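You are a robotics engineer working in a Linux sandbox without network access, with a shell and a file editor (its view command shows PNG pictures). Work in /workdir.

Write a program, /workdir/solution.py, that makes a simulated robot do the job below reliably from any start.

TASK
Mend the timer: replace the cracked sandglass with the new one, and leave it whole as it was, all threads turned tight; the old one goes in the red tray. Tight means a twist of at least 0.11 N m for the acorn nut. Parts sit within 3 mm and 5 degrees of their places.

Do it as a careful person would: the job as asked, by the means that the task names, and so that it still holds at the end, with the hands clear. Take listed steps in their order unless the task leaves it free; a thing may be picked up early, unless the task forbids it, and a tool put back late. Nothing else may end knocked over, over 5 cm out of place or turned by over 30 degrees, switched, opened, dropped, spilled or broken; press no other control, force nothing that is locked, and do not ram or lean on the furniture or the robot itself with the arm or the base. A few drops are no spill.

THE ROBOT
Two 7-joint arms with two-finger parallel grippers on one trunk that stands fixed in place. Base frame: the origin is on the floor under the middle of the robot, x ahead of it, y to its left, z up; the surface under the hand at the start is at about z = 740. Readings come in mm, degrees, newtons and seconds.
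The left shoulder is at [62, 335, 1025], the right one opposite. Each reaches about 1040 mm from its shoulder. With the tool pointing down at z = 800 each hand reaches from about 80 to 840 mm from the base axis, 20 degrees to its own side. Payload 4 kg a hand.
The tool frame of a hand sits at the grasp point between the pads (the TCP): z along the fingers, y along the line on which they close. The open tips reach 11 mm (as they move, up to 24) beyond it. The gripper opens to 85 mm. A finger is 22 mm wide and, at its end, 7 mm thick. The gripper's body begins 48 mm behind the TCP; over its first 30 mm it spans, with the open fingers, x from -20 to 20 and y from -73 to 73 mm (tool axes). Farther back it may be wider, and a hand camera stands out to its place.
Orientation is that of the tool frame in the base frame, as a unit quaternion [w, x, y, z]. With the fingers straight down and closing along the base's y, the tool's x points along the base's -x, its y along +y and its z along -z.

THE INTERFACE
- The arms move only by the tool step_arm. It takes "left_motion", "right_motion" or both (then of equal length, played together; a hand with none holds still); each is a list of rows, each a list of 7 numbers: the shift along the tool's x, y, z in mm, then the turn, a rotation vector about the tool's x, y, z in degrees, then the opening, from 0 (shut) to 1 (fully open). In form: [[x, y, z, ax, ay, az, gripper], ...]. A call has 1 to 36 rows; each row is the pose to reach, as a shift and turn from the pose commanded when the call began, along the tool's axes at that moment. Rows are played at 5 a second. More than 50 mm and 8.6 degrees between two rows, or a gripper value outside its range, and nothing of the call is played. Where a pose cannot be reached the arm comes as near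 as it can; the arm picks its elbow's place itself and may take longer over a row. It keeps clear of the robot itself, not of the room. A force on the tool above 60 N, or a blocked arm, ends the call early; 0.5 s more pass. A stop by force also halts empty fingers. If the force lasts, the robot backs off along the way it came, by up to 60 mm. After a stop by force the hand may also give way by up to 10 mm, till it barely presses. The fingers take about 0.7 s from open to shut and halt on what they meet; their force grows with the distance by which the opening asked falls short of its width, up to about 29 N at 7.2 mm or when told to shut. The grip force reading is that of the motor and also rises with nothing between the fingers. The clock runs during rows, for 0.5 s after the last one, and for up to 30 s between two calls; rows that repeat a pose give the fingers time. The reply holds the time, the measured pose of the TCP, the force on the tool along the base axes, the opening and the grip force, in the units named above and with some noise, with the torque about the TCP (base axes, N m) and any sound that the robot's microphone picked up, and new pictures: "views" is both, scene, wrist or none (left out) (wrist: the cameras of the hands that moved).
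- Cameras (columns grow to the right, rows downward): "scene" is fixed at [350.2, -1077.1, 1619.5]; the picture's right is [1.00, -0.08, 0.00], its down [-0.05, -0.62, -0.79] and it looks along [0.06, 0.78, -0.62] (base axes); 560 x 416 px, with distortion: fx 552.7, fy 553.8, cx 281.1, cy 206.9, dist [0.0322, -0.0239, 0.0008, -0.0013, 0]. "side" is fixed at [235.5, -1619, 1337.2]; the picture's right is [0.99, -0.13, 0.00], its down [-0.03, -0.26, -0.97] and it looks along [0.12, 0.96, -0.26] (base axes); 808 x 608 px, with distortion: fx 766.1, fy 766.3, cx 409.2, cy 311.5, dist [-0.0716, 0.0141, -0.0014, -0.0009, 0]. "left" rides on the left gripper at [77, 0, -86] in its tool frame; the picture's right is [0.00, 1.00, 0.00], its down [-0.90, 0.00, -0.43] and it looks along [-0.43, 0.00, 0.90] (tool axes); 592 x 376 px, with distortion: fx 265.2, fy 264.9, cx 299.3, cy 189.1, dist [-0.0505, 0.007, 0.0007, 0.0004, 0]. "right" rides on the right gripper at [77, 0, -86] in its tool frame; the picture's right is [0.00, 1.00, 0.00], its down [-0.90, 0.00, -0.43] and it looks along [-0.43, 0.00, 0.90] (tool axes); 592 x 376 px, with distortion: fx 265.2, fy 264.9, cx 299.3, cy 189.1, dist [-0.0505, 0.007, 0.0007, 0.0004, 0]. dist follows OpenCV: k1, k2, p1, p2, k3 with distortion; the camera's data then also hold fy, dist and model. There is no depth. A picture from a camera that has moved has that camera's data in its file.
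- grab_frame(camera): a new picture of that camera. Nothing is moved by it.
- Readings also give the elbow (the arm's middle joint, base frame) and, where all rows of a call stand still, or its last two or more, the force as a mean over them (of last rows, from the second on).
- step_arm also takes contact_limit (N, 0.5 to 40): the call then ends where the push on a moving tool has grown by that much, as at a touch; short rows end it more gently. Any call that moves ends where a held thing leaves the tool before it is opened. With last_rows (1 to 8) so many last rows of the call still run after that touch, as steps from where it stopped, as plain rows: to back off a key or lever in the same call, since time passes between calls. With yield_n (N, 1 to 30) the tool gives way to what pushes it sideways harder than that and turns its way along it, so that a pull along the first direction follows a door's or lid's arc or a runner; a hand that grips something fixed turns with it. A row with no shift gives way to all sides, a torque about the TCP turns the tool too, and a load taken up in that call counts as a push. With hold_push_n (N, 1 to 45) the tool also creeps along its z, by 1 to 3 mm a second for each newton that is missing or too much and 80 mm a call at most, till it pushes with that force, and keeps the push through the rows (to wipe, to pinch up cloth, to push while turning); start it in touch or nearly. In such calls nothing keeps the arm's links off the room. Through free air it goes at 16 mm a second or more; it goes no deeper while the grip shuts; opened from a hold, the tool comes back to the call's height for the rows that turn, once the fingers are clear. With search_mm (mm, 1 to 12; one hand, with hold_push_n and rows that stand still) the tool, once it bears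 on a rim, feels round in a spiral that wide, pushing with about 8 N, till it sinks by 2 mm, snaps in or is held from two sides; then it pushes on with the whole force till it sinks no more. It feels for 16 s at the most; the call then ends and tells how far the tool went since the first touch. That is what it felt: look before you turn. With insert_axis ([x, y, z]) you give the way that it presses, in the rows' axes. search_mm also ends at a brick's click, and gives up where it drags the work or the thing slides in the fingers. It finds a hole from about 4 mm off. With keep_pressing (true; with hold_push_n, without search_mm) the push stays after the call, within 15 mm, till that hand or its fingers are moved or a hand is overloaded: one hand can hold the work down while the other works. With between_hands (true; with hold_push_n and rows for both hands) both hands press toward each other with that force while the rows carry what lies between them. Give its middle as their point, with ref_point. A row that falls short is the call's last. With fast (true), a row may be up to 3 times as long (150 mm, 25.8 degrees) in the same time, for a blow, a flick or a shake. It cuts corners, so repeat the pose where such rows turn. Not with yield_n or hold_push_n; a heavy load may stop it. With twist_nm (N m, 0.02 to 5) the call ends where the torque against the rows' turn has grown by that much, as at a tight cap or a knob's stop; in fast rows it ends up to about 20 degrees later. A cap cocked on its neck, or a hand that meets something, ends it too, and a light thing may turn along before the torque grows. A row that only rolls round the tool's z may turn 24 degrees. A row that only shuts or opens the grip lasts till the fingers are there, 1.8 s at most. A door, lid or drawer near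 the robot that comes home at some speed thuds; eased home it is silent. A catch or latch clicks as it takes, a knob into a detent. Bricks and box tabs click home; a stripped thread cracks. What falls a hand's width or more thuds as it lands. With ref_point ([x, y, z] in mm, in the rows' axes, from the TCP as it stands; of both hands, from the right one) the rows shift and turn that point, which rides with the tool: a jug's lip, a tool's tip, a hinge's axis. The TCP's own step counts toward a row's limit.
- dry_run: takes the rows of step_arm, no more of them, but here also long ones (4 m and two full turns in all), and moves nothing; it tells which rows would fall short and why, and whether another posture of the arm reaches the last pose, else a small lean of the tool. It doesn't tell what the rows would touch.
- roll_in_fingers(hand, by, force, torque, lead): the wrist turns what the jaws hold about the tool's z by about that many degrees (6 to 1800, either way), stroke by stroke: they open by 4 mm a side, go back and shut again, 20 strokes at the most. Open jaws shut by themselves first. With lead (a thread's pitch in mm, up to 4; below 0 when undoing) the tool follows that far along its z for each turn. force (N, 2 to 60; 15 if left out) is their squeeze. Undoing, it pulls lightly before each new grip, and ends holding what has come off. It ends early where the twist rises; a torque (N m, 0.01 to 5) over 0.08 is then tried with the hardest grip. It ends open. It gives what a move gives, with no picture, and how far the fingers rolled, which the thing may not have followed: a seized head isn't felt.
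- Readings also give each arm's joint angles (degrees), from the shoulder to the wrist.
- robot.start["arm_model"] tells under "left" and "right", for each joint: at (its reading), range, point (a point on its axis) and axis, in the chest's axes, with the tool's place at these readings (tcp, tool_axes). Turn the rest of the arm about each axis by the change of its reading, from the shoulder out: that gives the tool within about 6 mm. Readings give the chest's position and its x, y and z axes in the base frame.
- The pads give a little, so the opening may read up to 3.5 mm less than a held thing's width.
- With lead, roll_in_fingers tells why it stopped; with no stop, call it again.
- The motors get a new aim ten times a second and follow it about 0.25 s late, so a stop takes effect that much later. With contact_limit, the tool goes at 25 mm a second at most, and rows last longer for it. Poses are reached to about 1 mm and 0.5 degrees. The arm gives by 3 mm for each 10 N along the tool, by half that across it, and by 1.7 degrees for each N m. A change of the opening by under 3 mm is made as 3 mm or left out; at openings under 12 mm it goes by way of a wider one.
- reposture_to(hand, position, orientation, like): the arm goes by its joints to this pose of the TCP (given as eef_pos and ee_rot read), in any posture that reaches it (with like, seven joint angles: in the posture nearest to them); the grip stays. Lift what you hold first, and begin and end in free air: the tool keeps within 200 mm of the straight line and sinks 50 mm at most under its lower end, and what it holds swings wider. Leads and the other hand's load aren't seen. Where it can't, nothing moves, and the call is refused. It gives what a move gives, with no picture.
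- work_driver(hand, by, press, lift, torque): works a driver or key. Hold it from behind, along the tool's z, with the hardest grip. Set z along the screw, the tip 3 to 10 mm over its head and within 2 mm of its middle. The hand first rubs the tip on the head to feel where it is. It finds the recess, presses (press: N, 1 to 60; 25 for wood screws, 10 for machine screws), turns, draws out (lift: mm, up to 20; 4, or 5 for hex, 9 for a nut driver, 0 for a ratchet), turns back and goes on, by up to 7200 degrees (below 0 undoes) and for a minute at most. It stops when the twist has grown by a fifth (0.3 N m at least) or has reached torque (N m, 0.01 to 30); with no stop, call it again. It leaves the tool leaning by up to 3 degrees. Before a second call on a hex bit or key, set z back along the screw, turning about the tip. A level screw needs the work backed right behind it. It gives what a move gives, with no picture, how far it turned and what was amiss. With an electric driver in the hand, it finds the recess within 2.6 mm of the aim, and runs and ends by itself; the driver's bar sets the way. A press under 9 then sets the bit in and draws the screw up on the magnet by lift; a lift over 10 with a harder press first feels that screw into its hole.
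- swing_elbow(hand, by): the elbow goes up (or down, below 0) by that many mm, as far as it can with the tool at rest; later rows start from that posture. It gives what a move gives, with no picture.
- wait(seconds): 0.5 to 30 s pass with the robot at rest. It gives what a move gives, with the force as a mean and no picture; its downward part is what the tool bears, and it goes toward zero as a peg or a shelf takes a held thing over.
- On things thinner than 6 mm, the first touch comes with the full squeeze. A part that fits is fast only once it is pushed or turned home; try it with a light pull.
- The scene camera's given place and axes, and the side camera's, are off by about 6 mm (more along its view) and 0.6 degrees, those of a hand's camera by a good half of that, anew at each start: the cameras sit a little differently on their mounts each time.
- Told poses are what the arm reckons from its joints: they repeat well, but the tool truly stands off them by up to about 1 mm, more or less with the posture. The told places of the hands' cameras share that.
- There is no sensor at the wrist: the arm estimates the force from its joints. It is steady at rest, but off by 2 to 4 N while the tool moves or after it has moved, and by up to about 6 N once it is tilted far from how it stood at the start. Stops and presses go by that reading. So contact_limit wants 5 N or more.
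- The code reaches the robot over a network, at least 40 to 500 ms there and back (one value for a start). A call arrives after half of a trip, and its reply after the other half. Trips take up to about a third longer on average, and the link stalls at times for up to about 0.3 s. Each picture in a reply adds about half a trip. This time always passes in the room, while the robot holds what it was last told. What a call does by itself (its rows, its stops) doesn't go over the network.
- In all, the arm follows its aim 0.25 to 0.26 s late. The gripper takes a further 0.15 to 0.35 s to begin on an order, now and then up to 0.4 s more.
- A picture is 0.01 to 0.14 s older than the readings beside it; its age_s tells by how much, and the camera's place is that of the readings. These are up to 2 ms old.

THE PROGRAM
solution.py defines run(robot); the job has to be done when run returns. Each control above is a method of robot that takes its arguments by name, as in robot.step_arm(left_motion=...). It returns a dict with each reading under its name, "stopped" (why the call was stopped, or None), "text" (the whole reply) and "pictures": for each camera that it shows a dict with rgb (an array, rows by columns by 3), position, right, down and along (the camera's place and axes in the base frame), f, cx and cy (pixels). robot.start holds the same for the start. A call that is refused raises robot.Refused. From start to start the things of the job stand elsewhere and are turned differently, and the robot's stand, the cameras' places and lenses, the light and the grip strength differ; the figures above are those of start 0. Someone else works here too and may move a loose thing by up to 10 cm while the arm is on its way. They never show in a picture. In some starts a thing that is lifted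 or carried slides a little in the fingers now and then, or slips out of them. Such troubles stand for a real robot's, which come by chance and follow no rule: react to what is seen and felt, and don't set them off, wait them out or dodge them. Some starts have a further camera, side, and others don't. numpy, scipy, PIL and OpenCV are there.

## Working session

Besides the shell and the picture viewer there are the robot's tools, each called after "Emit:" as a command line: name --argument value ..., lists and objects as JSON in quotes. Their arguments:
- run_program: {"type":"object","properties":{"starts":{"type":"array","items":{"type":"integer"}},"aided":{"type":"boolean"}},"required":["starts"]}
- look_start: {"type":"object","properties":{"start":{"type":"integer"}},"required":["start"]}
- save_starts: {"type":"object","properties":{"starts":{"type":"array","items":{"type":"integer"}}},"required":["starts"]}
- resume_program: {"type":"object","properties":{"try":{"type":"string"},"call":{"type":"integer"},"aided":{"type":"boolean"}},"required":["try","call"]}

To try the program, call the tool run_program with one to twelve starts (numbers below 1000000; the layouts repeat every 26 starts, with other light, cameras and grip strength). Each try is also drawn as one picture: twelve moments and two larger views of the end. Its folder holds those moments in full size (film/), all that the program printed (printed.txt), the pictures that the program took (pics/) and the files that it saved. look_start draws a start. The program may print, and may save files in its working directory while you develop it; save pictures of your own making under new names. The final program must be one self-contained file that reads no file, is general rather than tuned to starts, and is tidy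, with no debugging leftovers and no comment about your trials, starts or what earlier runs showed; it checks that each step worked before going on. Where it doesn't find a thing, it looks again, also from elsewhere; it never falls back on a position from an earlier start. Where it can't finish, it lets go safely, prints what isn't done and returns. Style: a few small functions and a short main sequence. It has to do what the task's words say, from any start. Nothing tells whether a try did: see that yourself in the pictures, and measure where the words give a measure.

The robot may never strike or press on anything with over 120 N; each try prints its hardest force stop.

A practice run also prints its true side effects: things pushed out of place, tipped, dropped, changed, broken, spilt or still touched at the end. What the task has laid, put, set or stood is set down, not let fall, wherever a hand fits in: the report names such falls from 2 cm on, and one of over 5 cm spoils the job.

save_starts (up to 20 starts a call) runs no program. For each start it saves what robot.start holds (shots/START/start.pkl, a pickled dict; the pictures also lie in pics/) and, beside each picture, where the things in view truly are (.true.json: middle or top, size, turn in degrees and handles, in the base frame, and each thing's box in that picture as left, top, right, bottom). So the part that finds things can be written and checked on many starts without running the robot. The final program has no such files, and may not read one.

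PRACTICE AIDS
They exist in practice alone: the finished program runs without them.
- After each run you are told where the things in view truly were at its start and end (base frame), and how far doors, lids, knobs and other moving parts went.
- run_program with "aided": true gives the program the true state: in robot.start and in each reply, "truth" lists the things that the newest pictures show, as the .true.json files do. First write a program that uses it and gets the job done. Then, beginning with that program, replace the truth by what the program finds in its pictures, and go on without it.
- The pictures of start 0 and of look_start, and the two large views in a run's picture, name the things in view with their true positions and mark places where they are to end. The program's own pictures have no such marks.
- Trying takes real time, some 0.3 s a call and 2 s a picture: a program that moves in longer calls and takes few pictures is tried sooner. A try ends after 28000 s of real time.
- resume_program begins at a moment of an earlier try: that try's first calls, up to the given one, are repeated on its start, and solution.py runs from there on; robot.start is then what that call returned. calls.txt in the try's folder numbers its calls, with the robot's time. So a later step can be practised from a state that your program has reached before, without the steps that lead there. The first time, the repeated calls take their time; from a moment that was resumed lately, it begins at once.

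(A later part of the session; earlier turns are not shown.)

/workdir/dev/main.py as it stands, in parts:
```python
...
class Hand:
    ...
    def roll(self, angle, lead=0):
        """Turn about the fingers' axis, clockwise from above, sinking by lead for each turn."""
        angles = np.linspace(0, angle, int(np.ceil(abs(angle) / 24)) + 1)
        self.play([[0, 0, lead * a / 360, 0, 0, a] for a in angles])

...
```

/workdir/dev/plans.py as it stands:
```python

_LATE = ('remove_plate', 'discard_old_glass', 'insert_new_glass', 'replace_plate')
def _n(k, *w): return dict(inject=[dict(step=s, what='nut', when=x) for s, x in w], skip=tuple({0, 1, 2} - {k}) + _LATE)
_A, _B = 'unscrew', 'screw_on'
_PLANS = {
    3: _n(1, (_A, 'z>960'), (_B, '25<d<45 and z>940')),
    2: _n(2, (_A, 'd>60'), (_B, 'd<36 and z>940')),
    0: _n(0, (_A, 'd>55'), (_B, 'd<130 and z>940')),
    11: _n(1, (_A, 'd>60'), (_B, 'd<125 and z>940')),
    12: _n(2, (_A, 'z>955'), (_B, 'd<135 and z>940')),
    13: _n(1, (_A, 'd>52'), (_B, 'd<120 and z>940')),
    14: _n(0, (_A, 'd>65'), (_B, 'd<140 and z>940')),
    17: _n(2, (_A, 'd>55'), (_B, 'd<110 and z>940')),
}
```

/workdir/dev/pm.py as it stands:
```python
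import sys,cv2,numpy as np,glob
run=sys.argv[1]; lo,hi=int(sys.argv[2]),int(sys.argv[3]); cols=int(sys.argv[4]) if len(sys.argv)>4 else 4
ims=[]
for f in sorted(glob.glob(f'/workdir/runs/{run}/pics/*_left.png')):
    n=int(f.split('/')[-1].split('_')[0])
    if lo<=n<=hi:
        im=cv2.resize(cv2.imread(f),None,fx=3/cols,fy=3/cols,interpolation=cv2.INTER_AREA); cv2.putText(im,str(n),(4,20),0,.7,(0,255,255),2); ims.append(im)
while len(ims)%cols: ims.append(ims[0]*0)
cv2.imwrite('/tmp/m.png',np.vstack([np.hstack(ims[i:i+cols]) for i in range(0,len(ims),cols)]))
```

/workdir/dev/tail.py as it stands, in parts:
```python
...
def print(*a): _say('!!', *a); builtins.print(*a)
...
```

View /workdir/runs/031_start139/film.png

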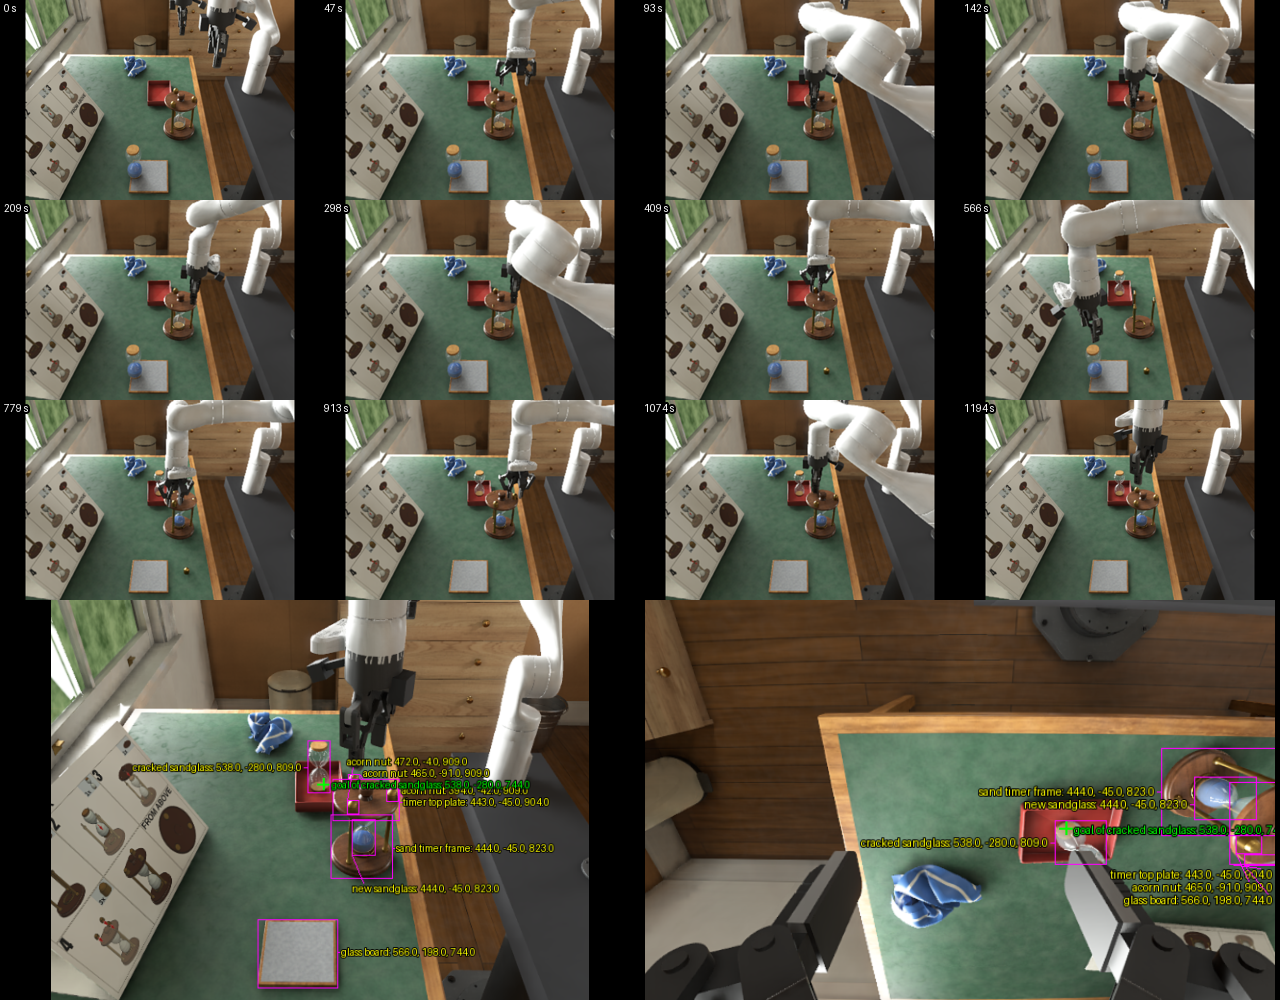

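View /tmp/ends.png

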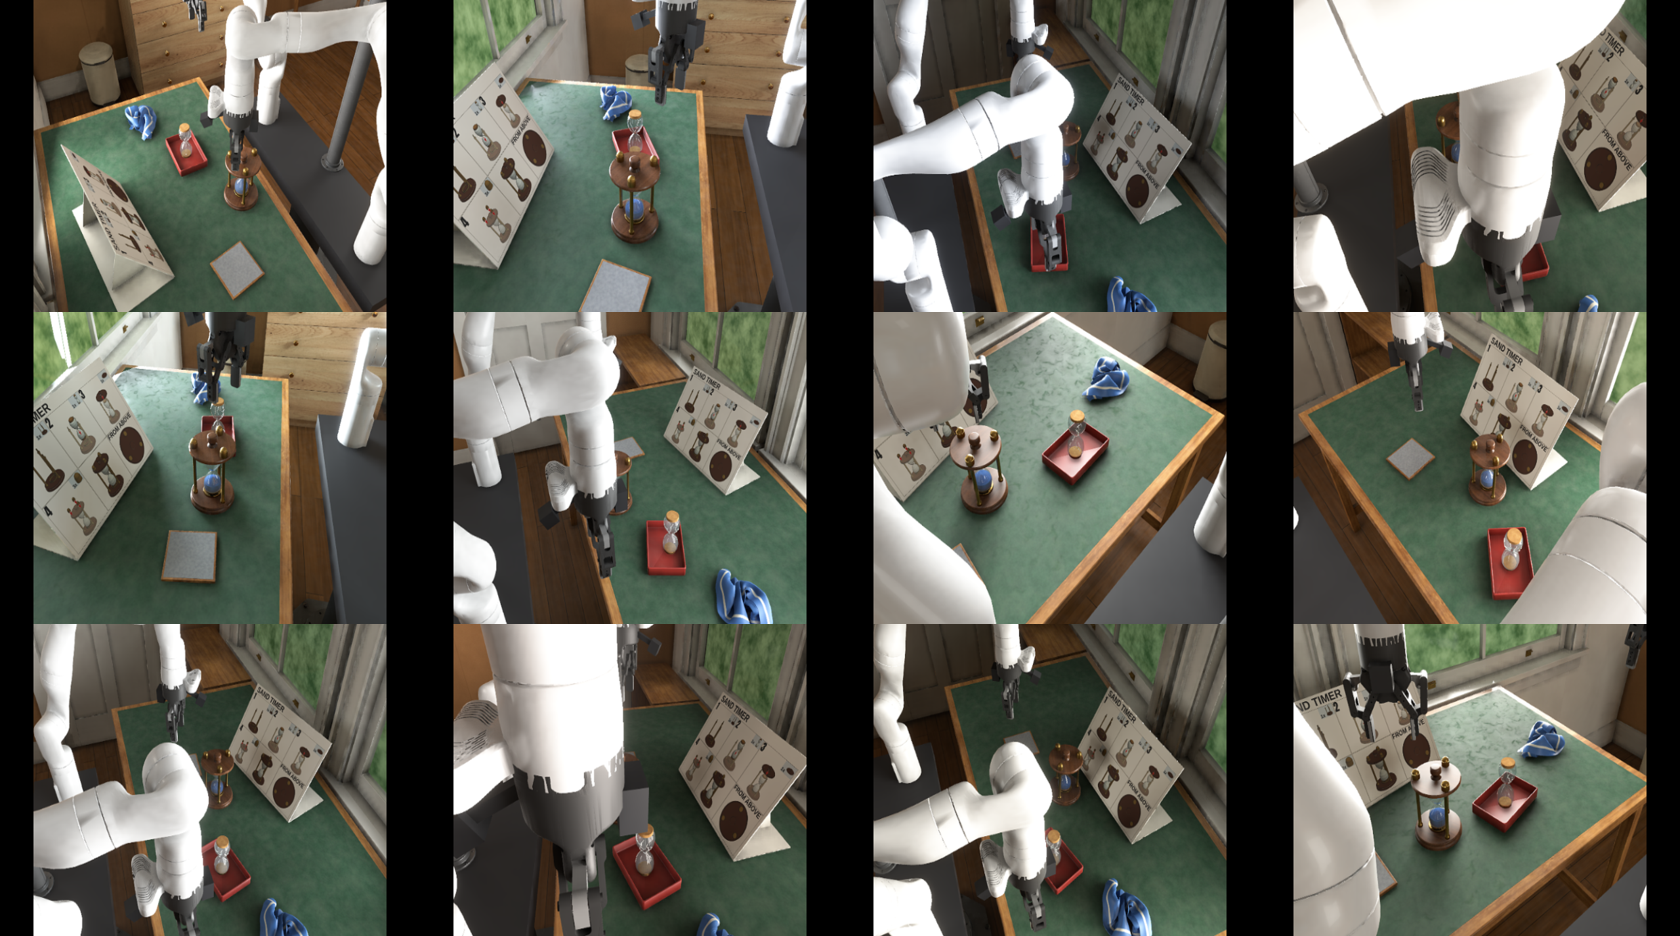

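```bash
cd /workdir && grep -n reposture runs/031_start139/calls.txt; awk 'NR>=300 && NR<=335' runs/031_start139/calls.txt | tr '\n' ';'; python3 dev/pm.py 031_start139 283 342 4; cat dev/build.sh; cat dev/tail.py | head -120
```

```text
3:3 9.8 s reposture_to
287:287 633.7 s reposture_to
529:529 1194.0 s reposture_to
300 659.0 s step_arm;301 664.7 s step_arm;302 665.0 s grab_frame;303 667.6 s step_arm;304 668.8 s step_arm;305 669.0 s grab_frame;306 670.4 s step_arm;307 670.7 s grab_frame;308 672.1 s step_arm;309 677.9 s step_arm;310 678.9 s step_arm;311 679.1 s grab_frame;312 681.1 s step_arm;313 682.5 s step_arm;314 687.3 s step_arm;315 687.5 s grab_frame;316 689.4 s step_arm;317 696.4 s step_arm;318 696.6 s grab_frame;319 698.0 s step_arm;320 701.0 s step_arm;321 702.5 s step_arm;322 702.8 s grab_frame;323 705.8 s step_arm;324 708.5 s step_arm;325 714.1 s step_arm;326 714.4 s grab_frame;327 716.4 s step_arm;328 717.5 s step_arm;329 717.8 s grab_frame;330 719.2 s step_arm;331 719.5 s grab_frame;332 720.8 s step_arm;333 723.5 s step_arm;334 728.5 s step_arm;335 728.8 s grab_frame;#!/bin/bash
cd /workdir; cat dev/main.py dev/tail.py dev/plans.py > solution.py; echo "_UNTIL = '$1'" >> solution.py; python3 -c "import ast;ast.parse(open('solution.py').read())"


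# ---- practice wrapper
import pickle, time, traceback, builtins
np.set_printoptions(precision=1, suppress=True, linewidth=250)
_log, _T0, _S = open('log.txt', 'w'), time.time(), dict(n=0, clock=0, truth=[], step='', inject=[], skip=())
def _say(*a): builtins.print(f'{_S["clock"]:.0f}', *a, file=_log, flush=True)
def print(*a): _say('!!', *a); builtins.print(*a)
_NAMES = {'timer': ('sand timer frame', 83), 'acorn nut': ('acorn nut', .5), 'top plate': ('timer top plate', 16.5), 'old sandglass': ('cracked sandglass', 39), 'new sandglass': ('new sandglass', 39), 'tray': ('red tray', 15)}
def _err(thing):
    name, dz = _NAMES[thing.name]; c = place(thing.pose, [0, 0, dz]); ts = [t for t in _S['truth'] if t['name'] == name and 'centre' in t]
    if not ts: return ''
    t = min(ts, key=lambda t: np.linalg.norm(c - t['centre']))
    return f"err {c - t['centre']} tilt {t['tilt']}" + (f" dyaw {wrap(thing.pose[5] - t['yaw'], -60, 120):.1f}" if thing.period == 120 else '')
class _Robot:
    def __init__(s, r): s._r, s.start, s.Refused = r, r.start, r.Refused
    def __getattr__(s, k):
        def call(**kw):
            r = getattr(s._r, k)(**kw); _S['clock'] = r.get('clock', _S['clock']); _S['truth'] = r.get('truth', _S['truth']); _S['reply'] = r; _S['j3'] = r['left_joint angles'][2] if 'left_joint angles' in r else _S.get('j3')
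            if 'sound' in r['text'].lower() or 'heard' in r['text'].lower(): _say('   SOUND', [l for l in r['text'].split(chr(10)) if 'sound' in l.lower() or 'heard' in l.lower()])
            if k != 'grab_frame' and r.get('stopped'): _say('   stop', r['left_eef_pos'], r['left_force'], r['stopped'][:110], r.get('fingers rolled', ''))
            return r
        return call
_fit = fit
def fit(views, parts, pose, slack, *a, **k):
    r = _fit(views, parts, pose, slack, *a, **k)
    if not _S.get('finding'): _S['match'] = r[1]
    if a[1:] == (True,): _say('mount', (View.mount * [1, 1, 1, 10, 10, 10]), f'{r[1]:.2f}')
    if list(slack) == [0, 0, 3, 0, 0, 0]: _say(f'   zfit {r[0][2] - pose[2]:.2f} m {r[1]:.2f}')
    return r
_locate = locate
def locate(*a, **k):
    r = _locate(*a, **k)
    if not _S.get('finding'): _S['match'] = r[1]
    return r
_look = Hand.look
def _l(s, *a):
    v = _look(s, *a); _S['n'] += 1
    pickle.dump(dict(pic=v.picture, p=s.pos, R=s.turn.as_matrix(), opening=s.width, truth=_S['truth'], mount=View.mount, load=s.load and (s.load.name, s.load.pose), homes=[t.home for t in (_S['b'].plate, _S['b'].old, _S['b'].new, *_S['b'].nuts)]), open(f'{_S["n"]:03d}_{_S["step"]}.pkl', 'wb'))
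    if s.load: _say(f' #{_S["n"]} held', s.load.name, s.load_offset, s.load.pose[2:5], f'm {_S["match"]:.2f}', _err(s.load))
    return v
Hand.look = _l
_spot = Bench.spot
def _s(b, thing, firm=False):
    try: v = _spot(b, thing, firm)
    except Missing: _say(f' #{_S["n"]} MISSING', thing.name, f'm {_S["match"]:.2f}', _err(thing) if thing.home is None else ''); raise
    if thing.home is None: _say(f' #{_S["n"]} spot', thing.name, thing.pose[[0, 1, 2, 5]], f'm {_S["match"]:.2f}', _err(thing), 'hand', b.hand.pos, f'{b.hand.yaw - bearing(b.hand.pos):.0f} {b.hand.lean:.0f}', 'j3', _S.get('j3'))
    return v
Bench.spot = _s
_find = find
def find(views, thing, least=GOOD, floor=0, area=None):
    t0 = time.process_time(); _S['finding'] = True; ok = _find(views, thing, least, floor, area); _S['finding'] = False
    _S['finding'] = True; m = _locate(views, thing, thing.pose, np.zeros(6))[1] if ok else 0; _S['finding'] = False
    _say(' find', thing.name, len(views), floor, f'>{least:.2f} {time.process_time() - t0:.1f}s', ok, *([thing.pose, f'm {m:.2f}', _err(thing)] if ok else [])); return ok
_take = Bench.take
def _ta(b, thing, yaw, lean, *a): _say(' take', thing.name, f'wrist {yaw(thing) - bearing(thing.pose):.0f} lean {lean} lies {thing.lies()} top {a} room {b.room(thing, yaw(thing), lean, *a):.0f}'); return _take(b, thing, yaw, lean, *a)
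Bench.take = _ta
_play = Hand.play
def _p(s, rows, **limits):
    for inj in _S['inject']:
        if s.load and inj['step'] == _S['step'] and inj['what'] in s.load.name and s.asked < 5:
            path = s.pos + s.turn.apply(np.array(rows, float)[:, :3]); d = distance(path, _S['b'].timer.pose); up = np.diff(np.r_[s.pos[2], path[:, 2]])
            hit = [k for k in range(len(rows)) if eval(inj['when'], dict(z=path[k, 2], d=d[k], up=up[k], k=k, lean=s.lean))]
            if hit:
                _S['inject'].remove(inj); k = hit[0]; _say('INJECT', inj, path[k]); w = min(s.width + 9, 85) / 85
                if 'near' in inj: inj['at'] = [*_S['b'].free_spot(s.load, np.array(inj['near'])), 858]
                if 'at' in inj: s.travel(np.array(inj['at'][:2]), bearing(np.array(inj['at'])) + inj.get('wrist', 180)); s.go(lean=s.lean + inj.get('lean', 0)); s.go(z=inj['at'][2]); rows, k = [[0] * 6], 0
                part = [[*map(float, r), 0 if j < k else w] for j, r in enumerate(rows[:k + 3])]
                s.read(s.robot.step_arm(left_motion=part + [part[-1]] * 4)); s.read(s.robot.wait(seconds=1.5))
                s.lost, s.load = s.load, None; s.asked = s.width
                _say('   landed', [(t['name'], t['centre'], t['tilt']) for t in _S['truth'] if 'centre' in t and _NAMES[s.lost.name][0] == t['name']])
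                raise Trouble('injected slip')
    return _play(s, rows, **limits)
Hand.play = _p
_go = Hand.go
def _g(s, xy=None, z=None, yaw=None, lean=None, **k):
    r = _go(s, xy, z, yaw, lean, **k)
    if not r and ((xy is not None and distance(s.pos, np.array(xy)) > 4) or (z is not None and abs(z - s.pos[2]) > 6) or (yaw is not None and abs(yaw - s.yaw) > 3)):
        _say('   SHORT', None if xy is None else np.array(xy[:2]), z, yaw, lean, 'at', s.pos, f'{s.yaw:.0f} {s.lean:.0f}', _S['reply']['left_joint angles'])
    return r
Hand.go = _g
_attempt = attempt
class _Stop(Exception): pass
def attempt(bench, step, *a):
    if step.__name__ == _UNTIL: raise _Stop
    if step.__name__ in _S['skip'] or (a and bench.nuts.index(a[0]) in _S['skip']): return True
    _S['b'], _S['step'] = bench, step.__name__; _say('==', step.__name__, round(time.time() - _T0)); return _attempt(bench, step, *a)
_run = run
def run(robot):
    import os, re; key = int(re.search(r'start(\d+)', os.getcwd())[1])
    if key in _PLANS: _S.update(_PLANS[key]); _say(_PLANS[key])
    try: _run(_Robot(robot))
    except _Stop: pass
    except Exception: _say(traceback.format_exc()); builtins.print('CRASH', traceback.format_exc()[-300:])
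```

View /tmp/m.png

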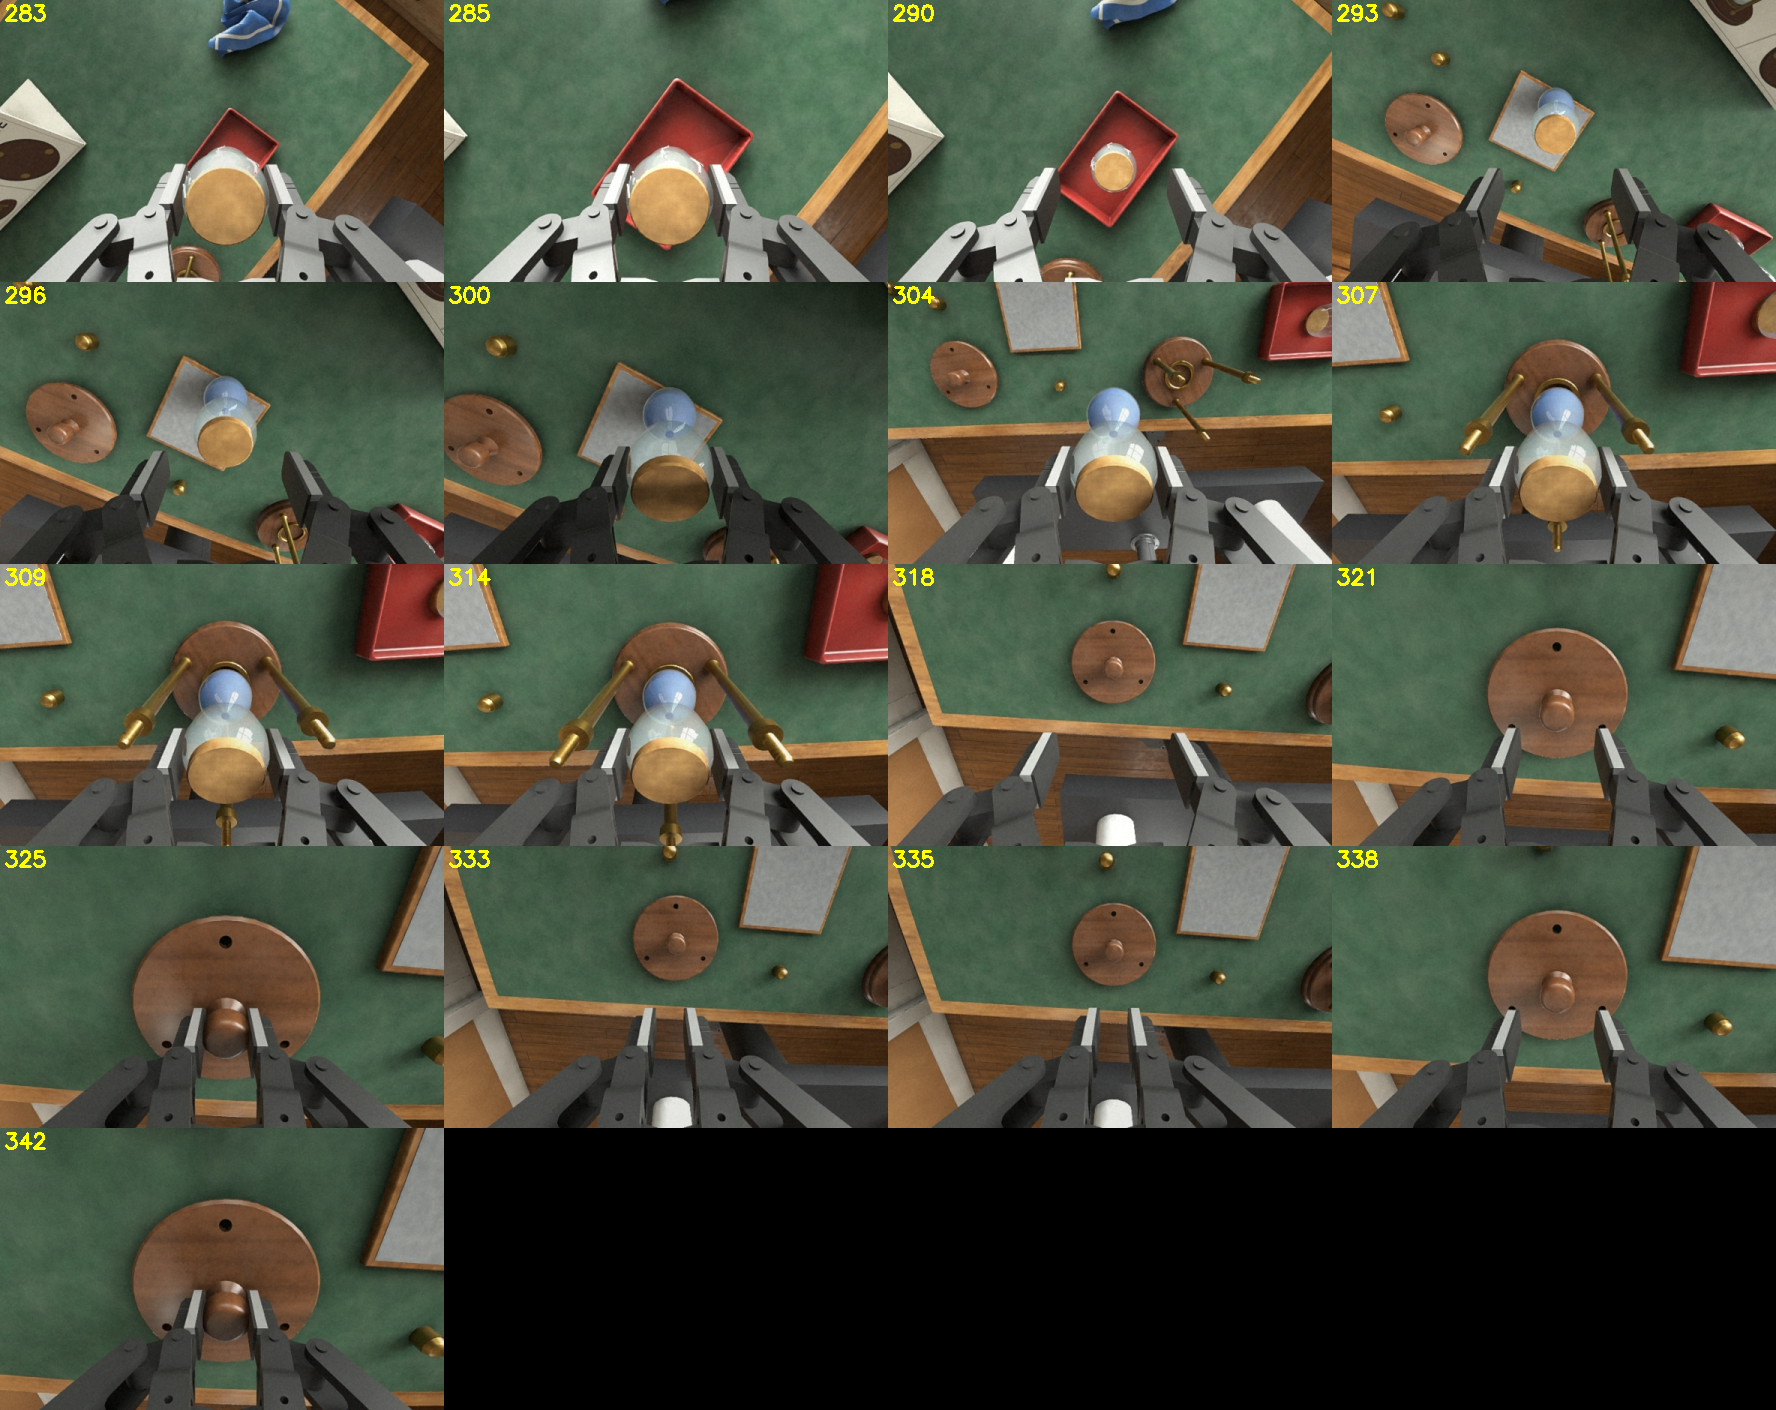

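```bash
cd /workdir && cp dev/main.py dev/main_v9.py && cat > solution.py <<'E'
def run(robot):
    def show(r):
        print(r['clock'], r['left_eef_pos'], r['left_force'], r['left_opening'], r['left_finger_force'], r['stopped'],
              [(t['centre'], t.get('tilt')) for t in r.get('truth', []) if t['name'] == 'timer top plate' and 'centre' in t])
    show(robot.start)
    print(robot.start['text'][:900])
    show(robot.wait(seconds=1))
    show(robot.grab_frame(camera='left'))
E
```

```text
(no output)
```

Emit:
resume_program --try "031_start139" --call 283 --aided true

```text
start 139: the program crashed; ended at 627 s after 2 calls; force stops 1, the hardest at 60 N; side effects: timer top is still touched; picture: runs/032_start139/film.png
truly, at the start (base frame, mm): sand timer frame middle [452.0, -37.0, 823.0], turned -159.0 degrees; new sandglass middle [616.0, 195.0, 813.0], turned -19.0 degrees; timer top plate middle [451.0, -37.0, 904.0], turned -159.0 degrees; acorn nut middle [470.0, -84.0, 909.0], turned -159.0 degrees; acorn nut middle [483.0, 2.0, 909.0], turned -159.0 degrees; acorn nut middle [402.0, -29.0, 909.0], turned -159.0 degrees; cracked sandglass middle [452.0, -37.0, 823.0], turned -159.0 degrees; red tray top [538.0, -280.0, 744.0], turned -88.0 degrees; red tray middle [538.0, -280.0, 755.0], turned -88.0 degrees
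truly, at the end (base frame, mm): sand timer frame middle [450.0, -44.0, 823.0], turned -152.0 degrees; new sandglass middle [450.0, -43.0, 823.0], turned -51.0 degrees; timer top plate middle [475.0, 355.0, 760.0], turned -86.0 degrees; acorn nut middle [617.0, 447.0, 751.0], turned -102.0 degrees; acorn nut middle [589.0, 371.0, 751.0], turned -127.0 degrees; acorn nut middle [436.0, 179.0, 751.0], turned -135.0 degrees; cracked sandglass middle [538.0, -280.0, 809.0], turned 163.0 degrees; red tray top [538.0, -280.0, 744.0], turned -88.0 degrees; glass board middle [566.0, 198.0, 744.0], turned -90.0 degrees
624.8 [463.5, 362.7, 804.4] [-0.9, -1.9, 6.0] 30.8 0.3 stopped in row 10 (left hand): the force on the tool passed its limit at 60 N (the readings are from after the stop); the commanded pose is now the measured one [([472.0, 381.0, 760.0], 0)]
clock: 624.8
left_eef_pos: [463.5, 362.7, 804.4]
left_ee_rot: [-0.003, 0.999, 0.037, 0.001]
left_force: [-0.9, -1.9, 6.0]
left_ft_torque: [0.45, 0.1, -0.04]
left_opening: 30.8
left_finger_force: 0.3
left_joint angles: [18.6, 36.3, 33.3, 114.2, -31.1, 38.3, 30.4]
left_elbow: [301.1, 256.1, 1362.1]
right_eef_pos: [330.2, -479.7, 1130.1]
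right_ee_rot: [0.0, 0.0, 1.0, 0.0]
right_force: [-1.1, 0.1, 0.4]
right_ft_torque: [-0.14, -0.25, 0.04]
right_opening: 85.1
right_finger_force: 0.1
right_joint angles: [-92.5, 35.1, -111.2, 90.4, 33.2, 101.7, 164.7]
right_elbow: [36.0, -566.1, 1372.0]
left joints allow a turn about the tool's z of: [240.0, -240.0]
chest position: [-0.1, -0.2, 1024.8]
chest axes: [[1.0, 0.0, 0.0001], [0.0, 1.0, 0.0001], [-0.0001, -0.0001, 1.0]]
stops so far: 1, the hardest at 60 N
stopped in row 10 (left hand): the force on the tool passed its limit at 60 N (the readings are 
626.5 [464.8, 363.3, 804.8] [0.6, -0.9, 4.0] 27.7 0.1 None [([475.0, 355.0, 760.0], 0)]
Traceback (most recent call last):
  File "solution.py", line 8, in run
    show(robot.grab_frame(camera='left'))
    ~~~~^^^^^^^^^^^^^^^^^^^^^^^^^^^^^^^^^
  File "solution.py", line 3, in show
    print(r['clock'], r['left_eef_pos'], r['left_force'], r['left_opening'], r['left_finger_force'], r['stopped'],
          ~^^^^^^^^^
KeyError: 'clock'
```

```bash
cd /workdir && cp dev/main.py solution.py && ls -d runs/03*|tail -2
```

```text
runs/031_start152
runs/032_start139
```

```bash
cd /workdir && cat > solution.py <<'E'
def run(robot):
    def show(r):
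        print(r['clock'], r['left_eef_pos'], r['left_force'], r['left_opening'], r['left_finger_force'], r['left_joint angles'], r['left_elbow'], (r['stopped'] or '')[:60],
              [(t['centre'], t.get('tilt')) for t in r.get('truth', []) if t['name'] == 'timer top plate' and 'centre' in t])
    show(robot.start)
    for k in range(5):
        show(robot.step_arm(left_motion=[[0, 0, -2.4, 0, 0, 0, 0], [0, 0, -4.8, 0, 0, 0, 0]]))
E
```

```text
(no output)
```

Emit:
resume_program --try "031_start139" --call 281 --aided true

```text
start 139: the program ran to its end; ended at 628 s after 5 calls; force stops 0; side effects: none; picture: runs/033_start139/film.png
truly, at the start (base frame, mm): sand timer frame middle [452.0, -37.0, 823.0], turned -159.0 degrees; new sandglass middle [616.0, 195.0, 813.0], turned -19.0 degrees; timer top plate middle [451.0, -37.0, 904.0], turned -159.0 degrees; acorn nut middle [470.0, -84.0, 909.0], turned -159.0 degrees; acorn nut middle [483.0, 2.0, 909.0], turned -159.0 degrees; acorn nut middle [402.0, -29.0, 909.0], turned -159.0 degrees; cracked sandglass middle [452.0, -37.0, 823.0], turned -159.0 degrees; red tray top [538.0, -280.0, 744.0], turned -88.0 degrees; red tray middle [538.0, -280.0, 755.0], turned -88.0 degrees
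truly, at the end (base frame, mm): sand timer frame middle [450.0, -44.0, 823.0], turned -152.0 degrees; new sandglass middle [450.0, -43.0, 823.0], turned -51.0 degrees; timer top plate middle [465.0, 358.0, 760.0], turned -86.0 degrees; acorn nut middle [617.0, 447.0, 751.0], turned -102.0 degrees; acorn nut middle [589.0, 371.0, 751.0], turned -127.0 degrees; acorn nut middle [436.0, 179.0, 751.0], turned -135.0 degrees; cracked sandglass middle [538.0, -280.0, 809.0], turned 163.0 degrees; red tray top [538.0, -280.0, 744.0], turned -88.0 degrees; glass board middle [566.0, 198.0, 744.0], turned -90.0 degrees
621.6 [463.3, 363.5, 781.8] [-0.3, -2.5, 1.7] 27.7 43.2 [16.2, 38.9, 30.6, 114.9, -34.2, 35.2, 33.3] [317.9, 261.9, 1350.0]  [([464.0, 363.0, 761.0], 0)]
622.8 [463.3, 363.8, 786.3] [-0.2, -1.5, -1.2] 27.7 43.2 [16.5, 38.3, 31.1, 114.8, -33.6, 35.9, 32.9] [314.1, 261.1, 1352.9]  [([464.0, 363.0, 765.0], 0)]
623.9 [464.3, 363.6, 792.1] [-0.2, -1.1, -1.3] 27.7 42.6 [16.8, 37.7, 31.6, 114.5, -33.0, 36.8, 32.3] [311.0, 261.0, 1354.9]  [([464.0, 363.0, 771.0], 0)]
625.1 [464.0, 363.7, 796.7] [0.3, -1.7, -1.4] 27.7 42.5 [17.2, 37.2, 32.1, 114.3, -32.4, 37.4, 31.9] [307.1, 260.0, 1357.9]  [([464.0, 363.0, 775.0], 0)]
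626.3 [464.1, 364.2, 803.4] [-1.9, -0.8, 9.8] 23.2 6.5 [17.5, 36.4, 32.6, 114.1, -31.7, 38.3, 31.4] [303.1, 260.0, 1362.1]  [([464.0, 363.0, 760.0], 0)]
627.5 [464.0, 362.7, 806.2] [-0.4, -1.4, 1.4] 0.0 32.8 [17.9, 36.1, 33.0, 114.0, -31.3, 38.8, 30.8] [300.2, 259.1, 1363.0] stopped in row 2 (left hand): the held thing left the tool;  [([465.0, 358.0, 760.0], 0)]
```

```bash
cd /workdir && cp dev/main.py solution.py && cmp solution.py runs/031_start139/solution.py && echo same
```

```text
same
```

```bash
cd /workdir && cat > /tmp/probe.py <<'E'
def run(robot):
    rows = [[0, 0, -H * min(k + 1, 9) / 9, 0, 0, 0, 0] for k in range(10)]
    r = robot.step_arm(left_motion=rows)
    print(H, r['left_eef_pos'], r['left_force'], r['left_opening'], (r['stopped'] or '')[:90])
    r = robot.wait(seconds=1)
    print(r['left_force'], r['left_opening'], (r['stopped'] or '')[:90])
E
(echo "H = 20.5"; cat /tmp/probe.py) > solution.py
```

```text
(no output)
```

Emit:
resume_program --try "031_start139" --call 281

```text
start 139: the program ran to its end; ended at 626 s after 2 calls; force stops 0; side effects: timer top is still touched; picture: runs/034_start139/film.png
truly, at the start (base frame, mm): sand timer frame middle [452.0, -37.0, 823.0], turned -159.0 degrees; new sandglass middle [616.0, 195.0, 813.0], turned -19.0 degrees; timer top plate middle [451.0, -37.0, 904.0], turned -159.0 degrees; acorn nut middle [470.0, -84.0, 909.0], turned -159.0 degrees; acorn nut middle [483.0, 2.0, 909.0], turned -159.0 degrees; acorn nut middle [402.0, -29.0, 909.0], turned -159.0 degrees; cracked sandglass middle [452.0, -37.0, 823.0], turned -159.0 degrees; red tray top [538.0, -280.0, 744.0], turned -88.0 degrees; red tray middle [538.0, -280.0, 755.0], turned -88.0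 degrees
truly, at the end (base frame, mm): sand timer frame middle [450.0, -44.0, 823.0], turned -152.0 degrees; new sandglass middle [450.0, -43.0, 823.0], turned -51.0 degrees; timer top plate middle [464.0, 363.0, 781.0], turned -86.0 degrees; acorn nut middle [617.0, 447.0, 751.0], turned -102.0 degrees; acorn nut middle [589.0, 371.0, 751.0], turned -127.0 degrees; acorn nut middle [436.0, 179.0, 751.0], turned -135.0 degrees; cracked sandglass middle [538.0, -280.0, 809.0], turned 163.0 degrees; red tray top [538.0, -280.0, 744.0], turned -88.0 degrees; glass board middle [566.0, 198.0, 744.0], turned -90.0 degrees
20.5 [463.5, 363.6, 802.7] [-0.3, -0.8, -2.0] 27.7 
[-0.2, -0.8, -2.0] 27.7
```

```bash
cd /workdir && (echo "H = 21.5"; cat /tmp/probe.py) > solution.py
```

```text
(no output)
```

Emit:
resume_program --try "031_start139" --call 281

```text
start 139: the program ran to its end; ended at 626 s after 2 calls; force stops 0; side effects: timer top is still touched; picture: runs/035_start139/film.png
truly, at the start (base frame, mm): sand timer frame middle [452.0, -37.0, 823.0], turned -159.0 degrees; new sandglass middle [616.0, 195.0, 813.0], turned -19.0 degrees; timer top plate middle [451.0, -37.0, 904.0], turned -159.0 degrees; acorn nut middle [470.0, -84.0, 909.0], turned -159.0 degrees; acorn nut middle [483.0, 2.0, 909.0], turned -159.0 degrees; acorn nut middle [402.0, -29.0, 909.0], turned -159.0 degrees; cracked sandglass middle [452.0, -37.0, 823.0], turned -159.0 degrees; red tray top [538.0, -280.0, 744.0], turned -88.0 degrees; red tray middle [538.0, -280.0, 755.0], turned -88.0 degrees
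truly, at the end (base frame, mm): sand timer frame middle [450.0, -44.0, 823.0], turned -152.0 degrees; new sandglass middle [450.0, -43.0, 823.0], turned -51.0 degrees; timer top plate middle [464.0, 363.0, 782.0], turned -86.0 degrees; acorn nut middle [617.0, 447.0, 751.0], turned -102.0 degrees; acorn nut middle [589.0, 371.0, 751.0], turned -127.0 degrees; acorn nut middle [436.0, 179.0, 751.0], turned -135.0 degrees; cracked sandglass middle [538.0, -280.0, 809.0], turned 163.0 degrees; red tray top [538.0, -280.0, 744.0], turned -88.0 degrees; glass board middle [566.0, 198.0, 744.0], turned -90.0 degrees
21.5 [463.9, 363.5, 803.6] [-0.6, -0.6, -1.7] 27.7 
[-0.4, -0.6, -1.7] 27.7
```

```bash
cd /workdir && (echo "H = 22.7"; cat /tmp/probe.py) > solution.py
```

```text
(no output)
```

Emit:
resume_program --try "031_start139" --call 281

```text
start 139: the program ran to its end; ended at 626 s after 2 calls; force stops 0; side effects: timer top is still touched; picture: runs/036_start139/film.png
truly, at the start (base frame, mm): sand timer frame middle [452.0, -37.0, 823.0], turned -159.0 degrees; new sandglass middle [616.0, 195.0, 813.0], turned -19.0 degrees; timer top plate middle [451.0, -37.0, 904.0], turned -159.0 degrees; acorn nut middle [470.0, -84.0, 909.0], turned -159.0 degrees; acorn nut middle [483.0, 2.0, 909.0], turned -159.0 degrees; acorn nut middle [402.0, -29.0, 909.0], turned -159.0 degrees; cracked sandglass middle [452.0, -37.0, 823.0], turned -159.0 degrees; red tray top [538.0, -280.0, 744.0], turned -88.0 degrees; red tray middle [538.0, -280.0, 755.0], turned -88.0 degrees
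truly, at the end (base frame, mm): sand timer frame middle [450.0, -44.0, 823.0], turned -152.0 degrees; new sandglass middle [450.0, -43.0, 823.0], turned -51.0 degrees; timer top plate middle [464.0, 363.0, 783.0], turned -86.0 degrees; acorn nut middle [617.0, 447.0, 751.0], turned -102.0 degrees; acorn nut middle [589.0, 371.0, 751.0], turned -127.0 degrees; acorn nut middle [436.0, 179.0, 751.0], turned -135.0 degrees; cracked sandglass middle [538.0, -280.0, 809.0], turned 163.0 degrees; red tray top [538.0, -280.0, 744.0], turned -88.0 degrees; glass board middle [566.0, 198.0, 744.0], turned -90.0 degrees
22.7 [463.8, 363.6, 804.8] [-0.4, -0.5, -2.0] 27.7 
[-0.3, -0.6, -2.0] 27.7
```

```bash
cd /workdir && cp dev/main.py solution.py && cmp solution.py runs/031_start139/solution.py && echo same
```

```text
same
```

```bash
cd /workdir && cat > solution.py <<'E'
import numpy as np
from scipy.spatial.transform import Rotation
def run(robot):
    r = robot.step_arm(left_motion=[[0, 0, 0, 0, 0, 0, .5]])
    for H in np.arange(18, 25.1, 0.5):
        r = robot.step_arm(left_motion=[[0, 0, -20, 0, 0, 0, 31/85], [0, 0, -35, 0, 0, 0, 31/85]])
        c = [t['centre'] for t in r['truth'] if t['name'] == 'timer top plate' and 'centre' in t][0]
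        for z in (r['left_eef_pos'][2], 781.8 + H, 781.8 + H):
            R = Rotation.from_quat(np.roll(r['left_ee_rot'], -1))
            d = R.inv().apply(np.r_[c[:2], z] - r['left_eef_pos'])
            r = robot.step_arm(left_motion=[[*map(float, d * k / 3), 0, 0, 0, 31/85] for k in (1, 2, 3, 3)])
        r = robot.step_arm(left_motion=[[0, 0, 0, 0, 0, 0, 0]] * 4)
        print(H, r['left_eef_pos'], r['left_force'], r['left_opening'], (r['stopped'] or '')[:90])
E
```

```text
(no output)
```

Emit:
resume_program --try "031_start139" --call 281 --aided true

```text
start 139: the program ran to its end; ended at 748 s after 76 calls; force stops 0; side effects: none; picture: runs/037_start139/film.png
truly, at the start (base frame, mm): sand timer frame middle [452.0, -37.0, 823.0], turned -159.0 degrees; new sandglass middle [616.0, 195.0, 813.0], turned -19.0 degrees; timer top plate middle [451.0, -37.0, 904.0], turned -159.0 degrees; acorn nut middle [470.0, -84.0, 909.0], turned -159.0 degrees; acorn nut middle [483.0, 2.0, 909.0], turned -159.0 degrees; acorn nut middle [402.0, -29.0, 909.0], turned -159.0 degrees; cracked sandglass middle [452.0, -37.0, 823.0], turned -159.0 degrees; red tray top [538.0, -280.0, 744.0], turned -88.0 degrees; red tray middle [538.0, -280.0, 755.0], turned -88.0 degrees
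truly, at the end (base frame, mm): sand timer frame middle [450.0, -44.0, 823.0], turned -152.0 degrees; new sandglass middle [450.0, -43.0, 823.0], turned -51.0 degrees; timer top plate middle [482.0, 336.0, 760.0], turned -86.0 degrees; acorn nut middle [617.0, 447.0, 751.0], turned -102.0 degrees; acorn nut middle [589.0, 371.0, 751.0], turned -127.0 degrees; acorn nut middle [436.0, 179.0, 751.0], turned -135.0 degrees; cracked sandglass middle [538.0, -280.0, 809.0], turned 163.0 degrees; red tray top [538.0, -280.0, 744.0], turned -88.0 degrees; glass board middle [566.0, 198.0, 744.0], turned -90.0 degrees
18.0 [464.0, 363.2, 799.8] [-0.5, -1.0, 1.4] 27.0 
18.5 [468.4, 362.7, 800.5] [0.2, -0.3, 0.9] 26.2 
19.0 [473.5, 361.9, 800.7] [-1.3, -0.7, -0.9] 26.2 
19.5 [478.0, 363.8, 805.1] [-1.3, 1.1, 6.5] 0.0 
20.0 [479.1, 357.5, 805.1] [-1.0, -0.7, 5.4] 0.0 
20.5 [479.8, 352.9, 805.0] [-1.5, 0.3, 5.6] 0.0 
21.0 [481.4, 348.3, 805.0] [-0.4, 2.1, 5.0] 0.0 
21.5 [481.7, 343.4, 804.9] [0.1, -1.1, 3.1] 0.0 
22.0 [481.7, 339.1, 805.0] [0.7, 1.9, 3.1] 0.0 
22.5 [483.0, 335.0, 805.2] [-0.3, -0.8, 0.0] 0.0 
23.0 [482.4, 336.0, 804.9] [-1.7, -0.6, 6.4] 0.0 
23.5 [482.3, 335.7, 805.8] [-0.1, -0.2, -0.2] 0.0 
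24.0 [482.4, 335.7, 806.3] [0.0, 0.5, 0.1] 0.0 
24.5 [481.9, 335.7, 806.8] [-0.2, -0.6, 0.3] 0.0 
25.0 [483.2, 335.2, 806.9] [-1.5, 0.0, 0.5] 0.0
```

```bash
cd /workdir && cp dev/main.py solution.py && cmp solution.py runs/031_start139/solution.py && echo same
```

```text
same
```

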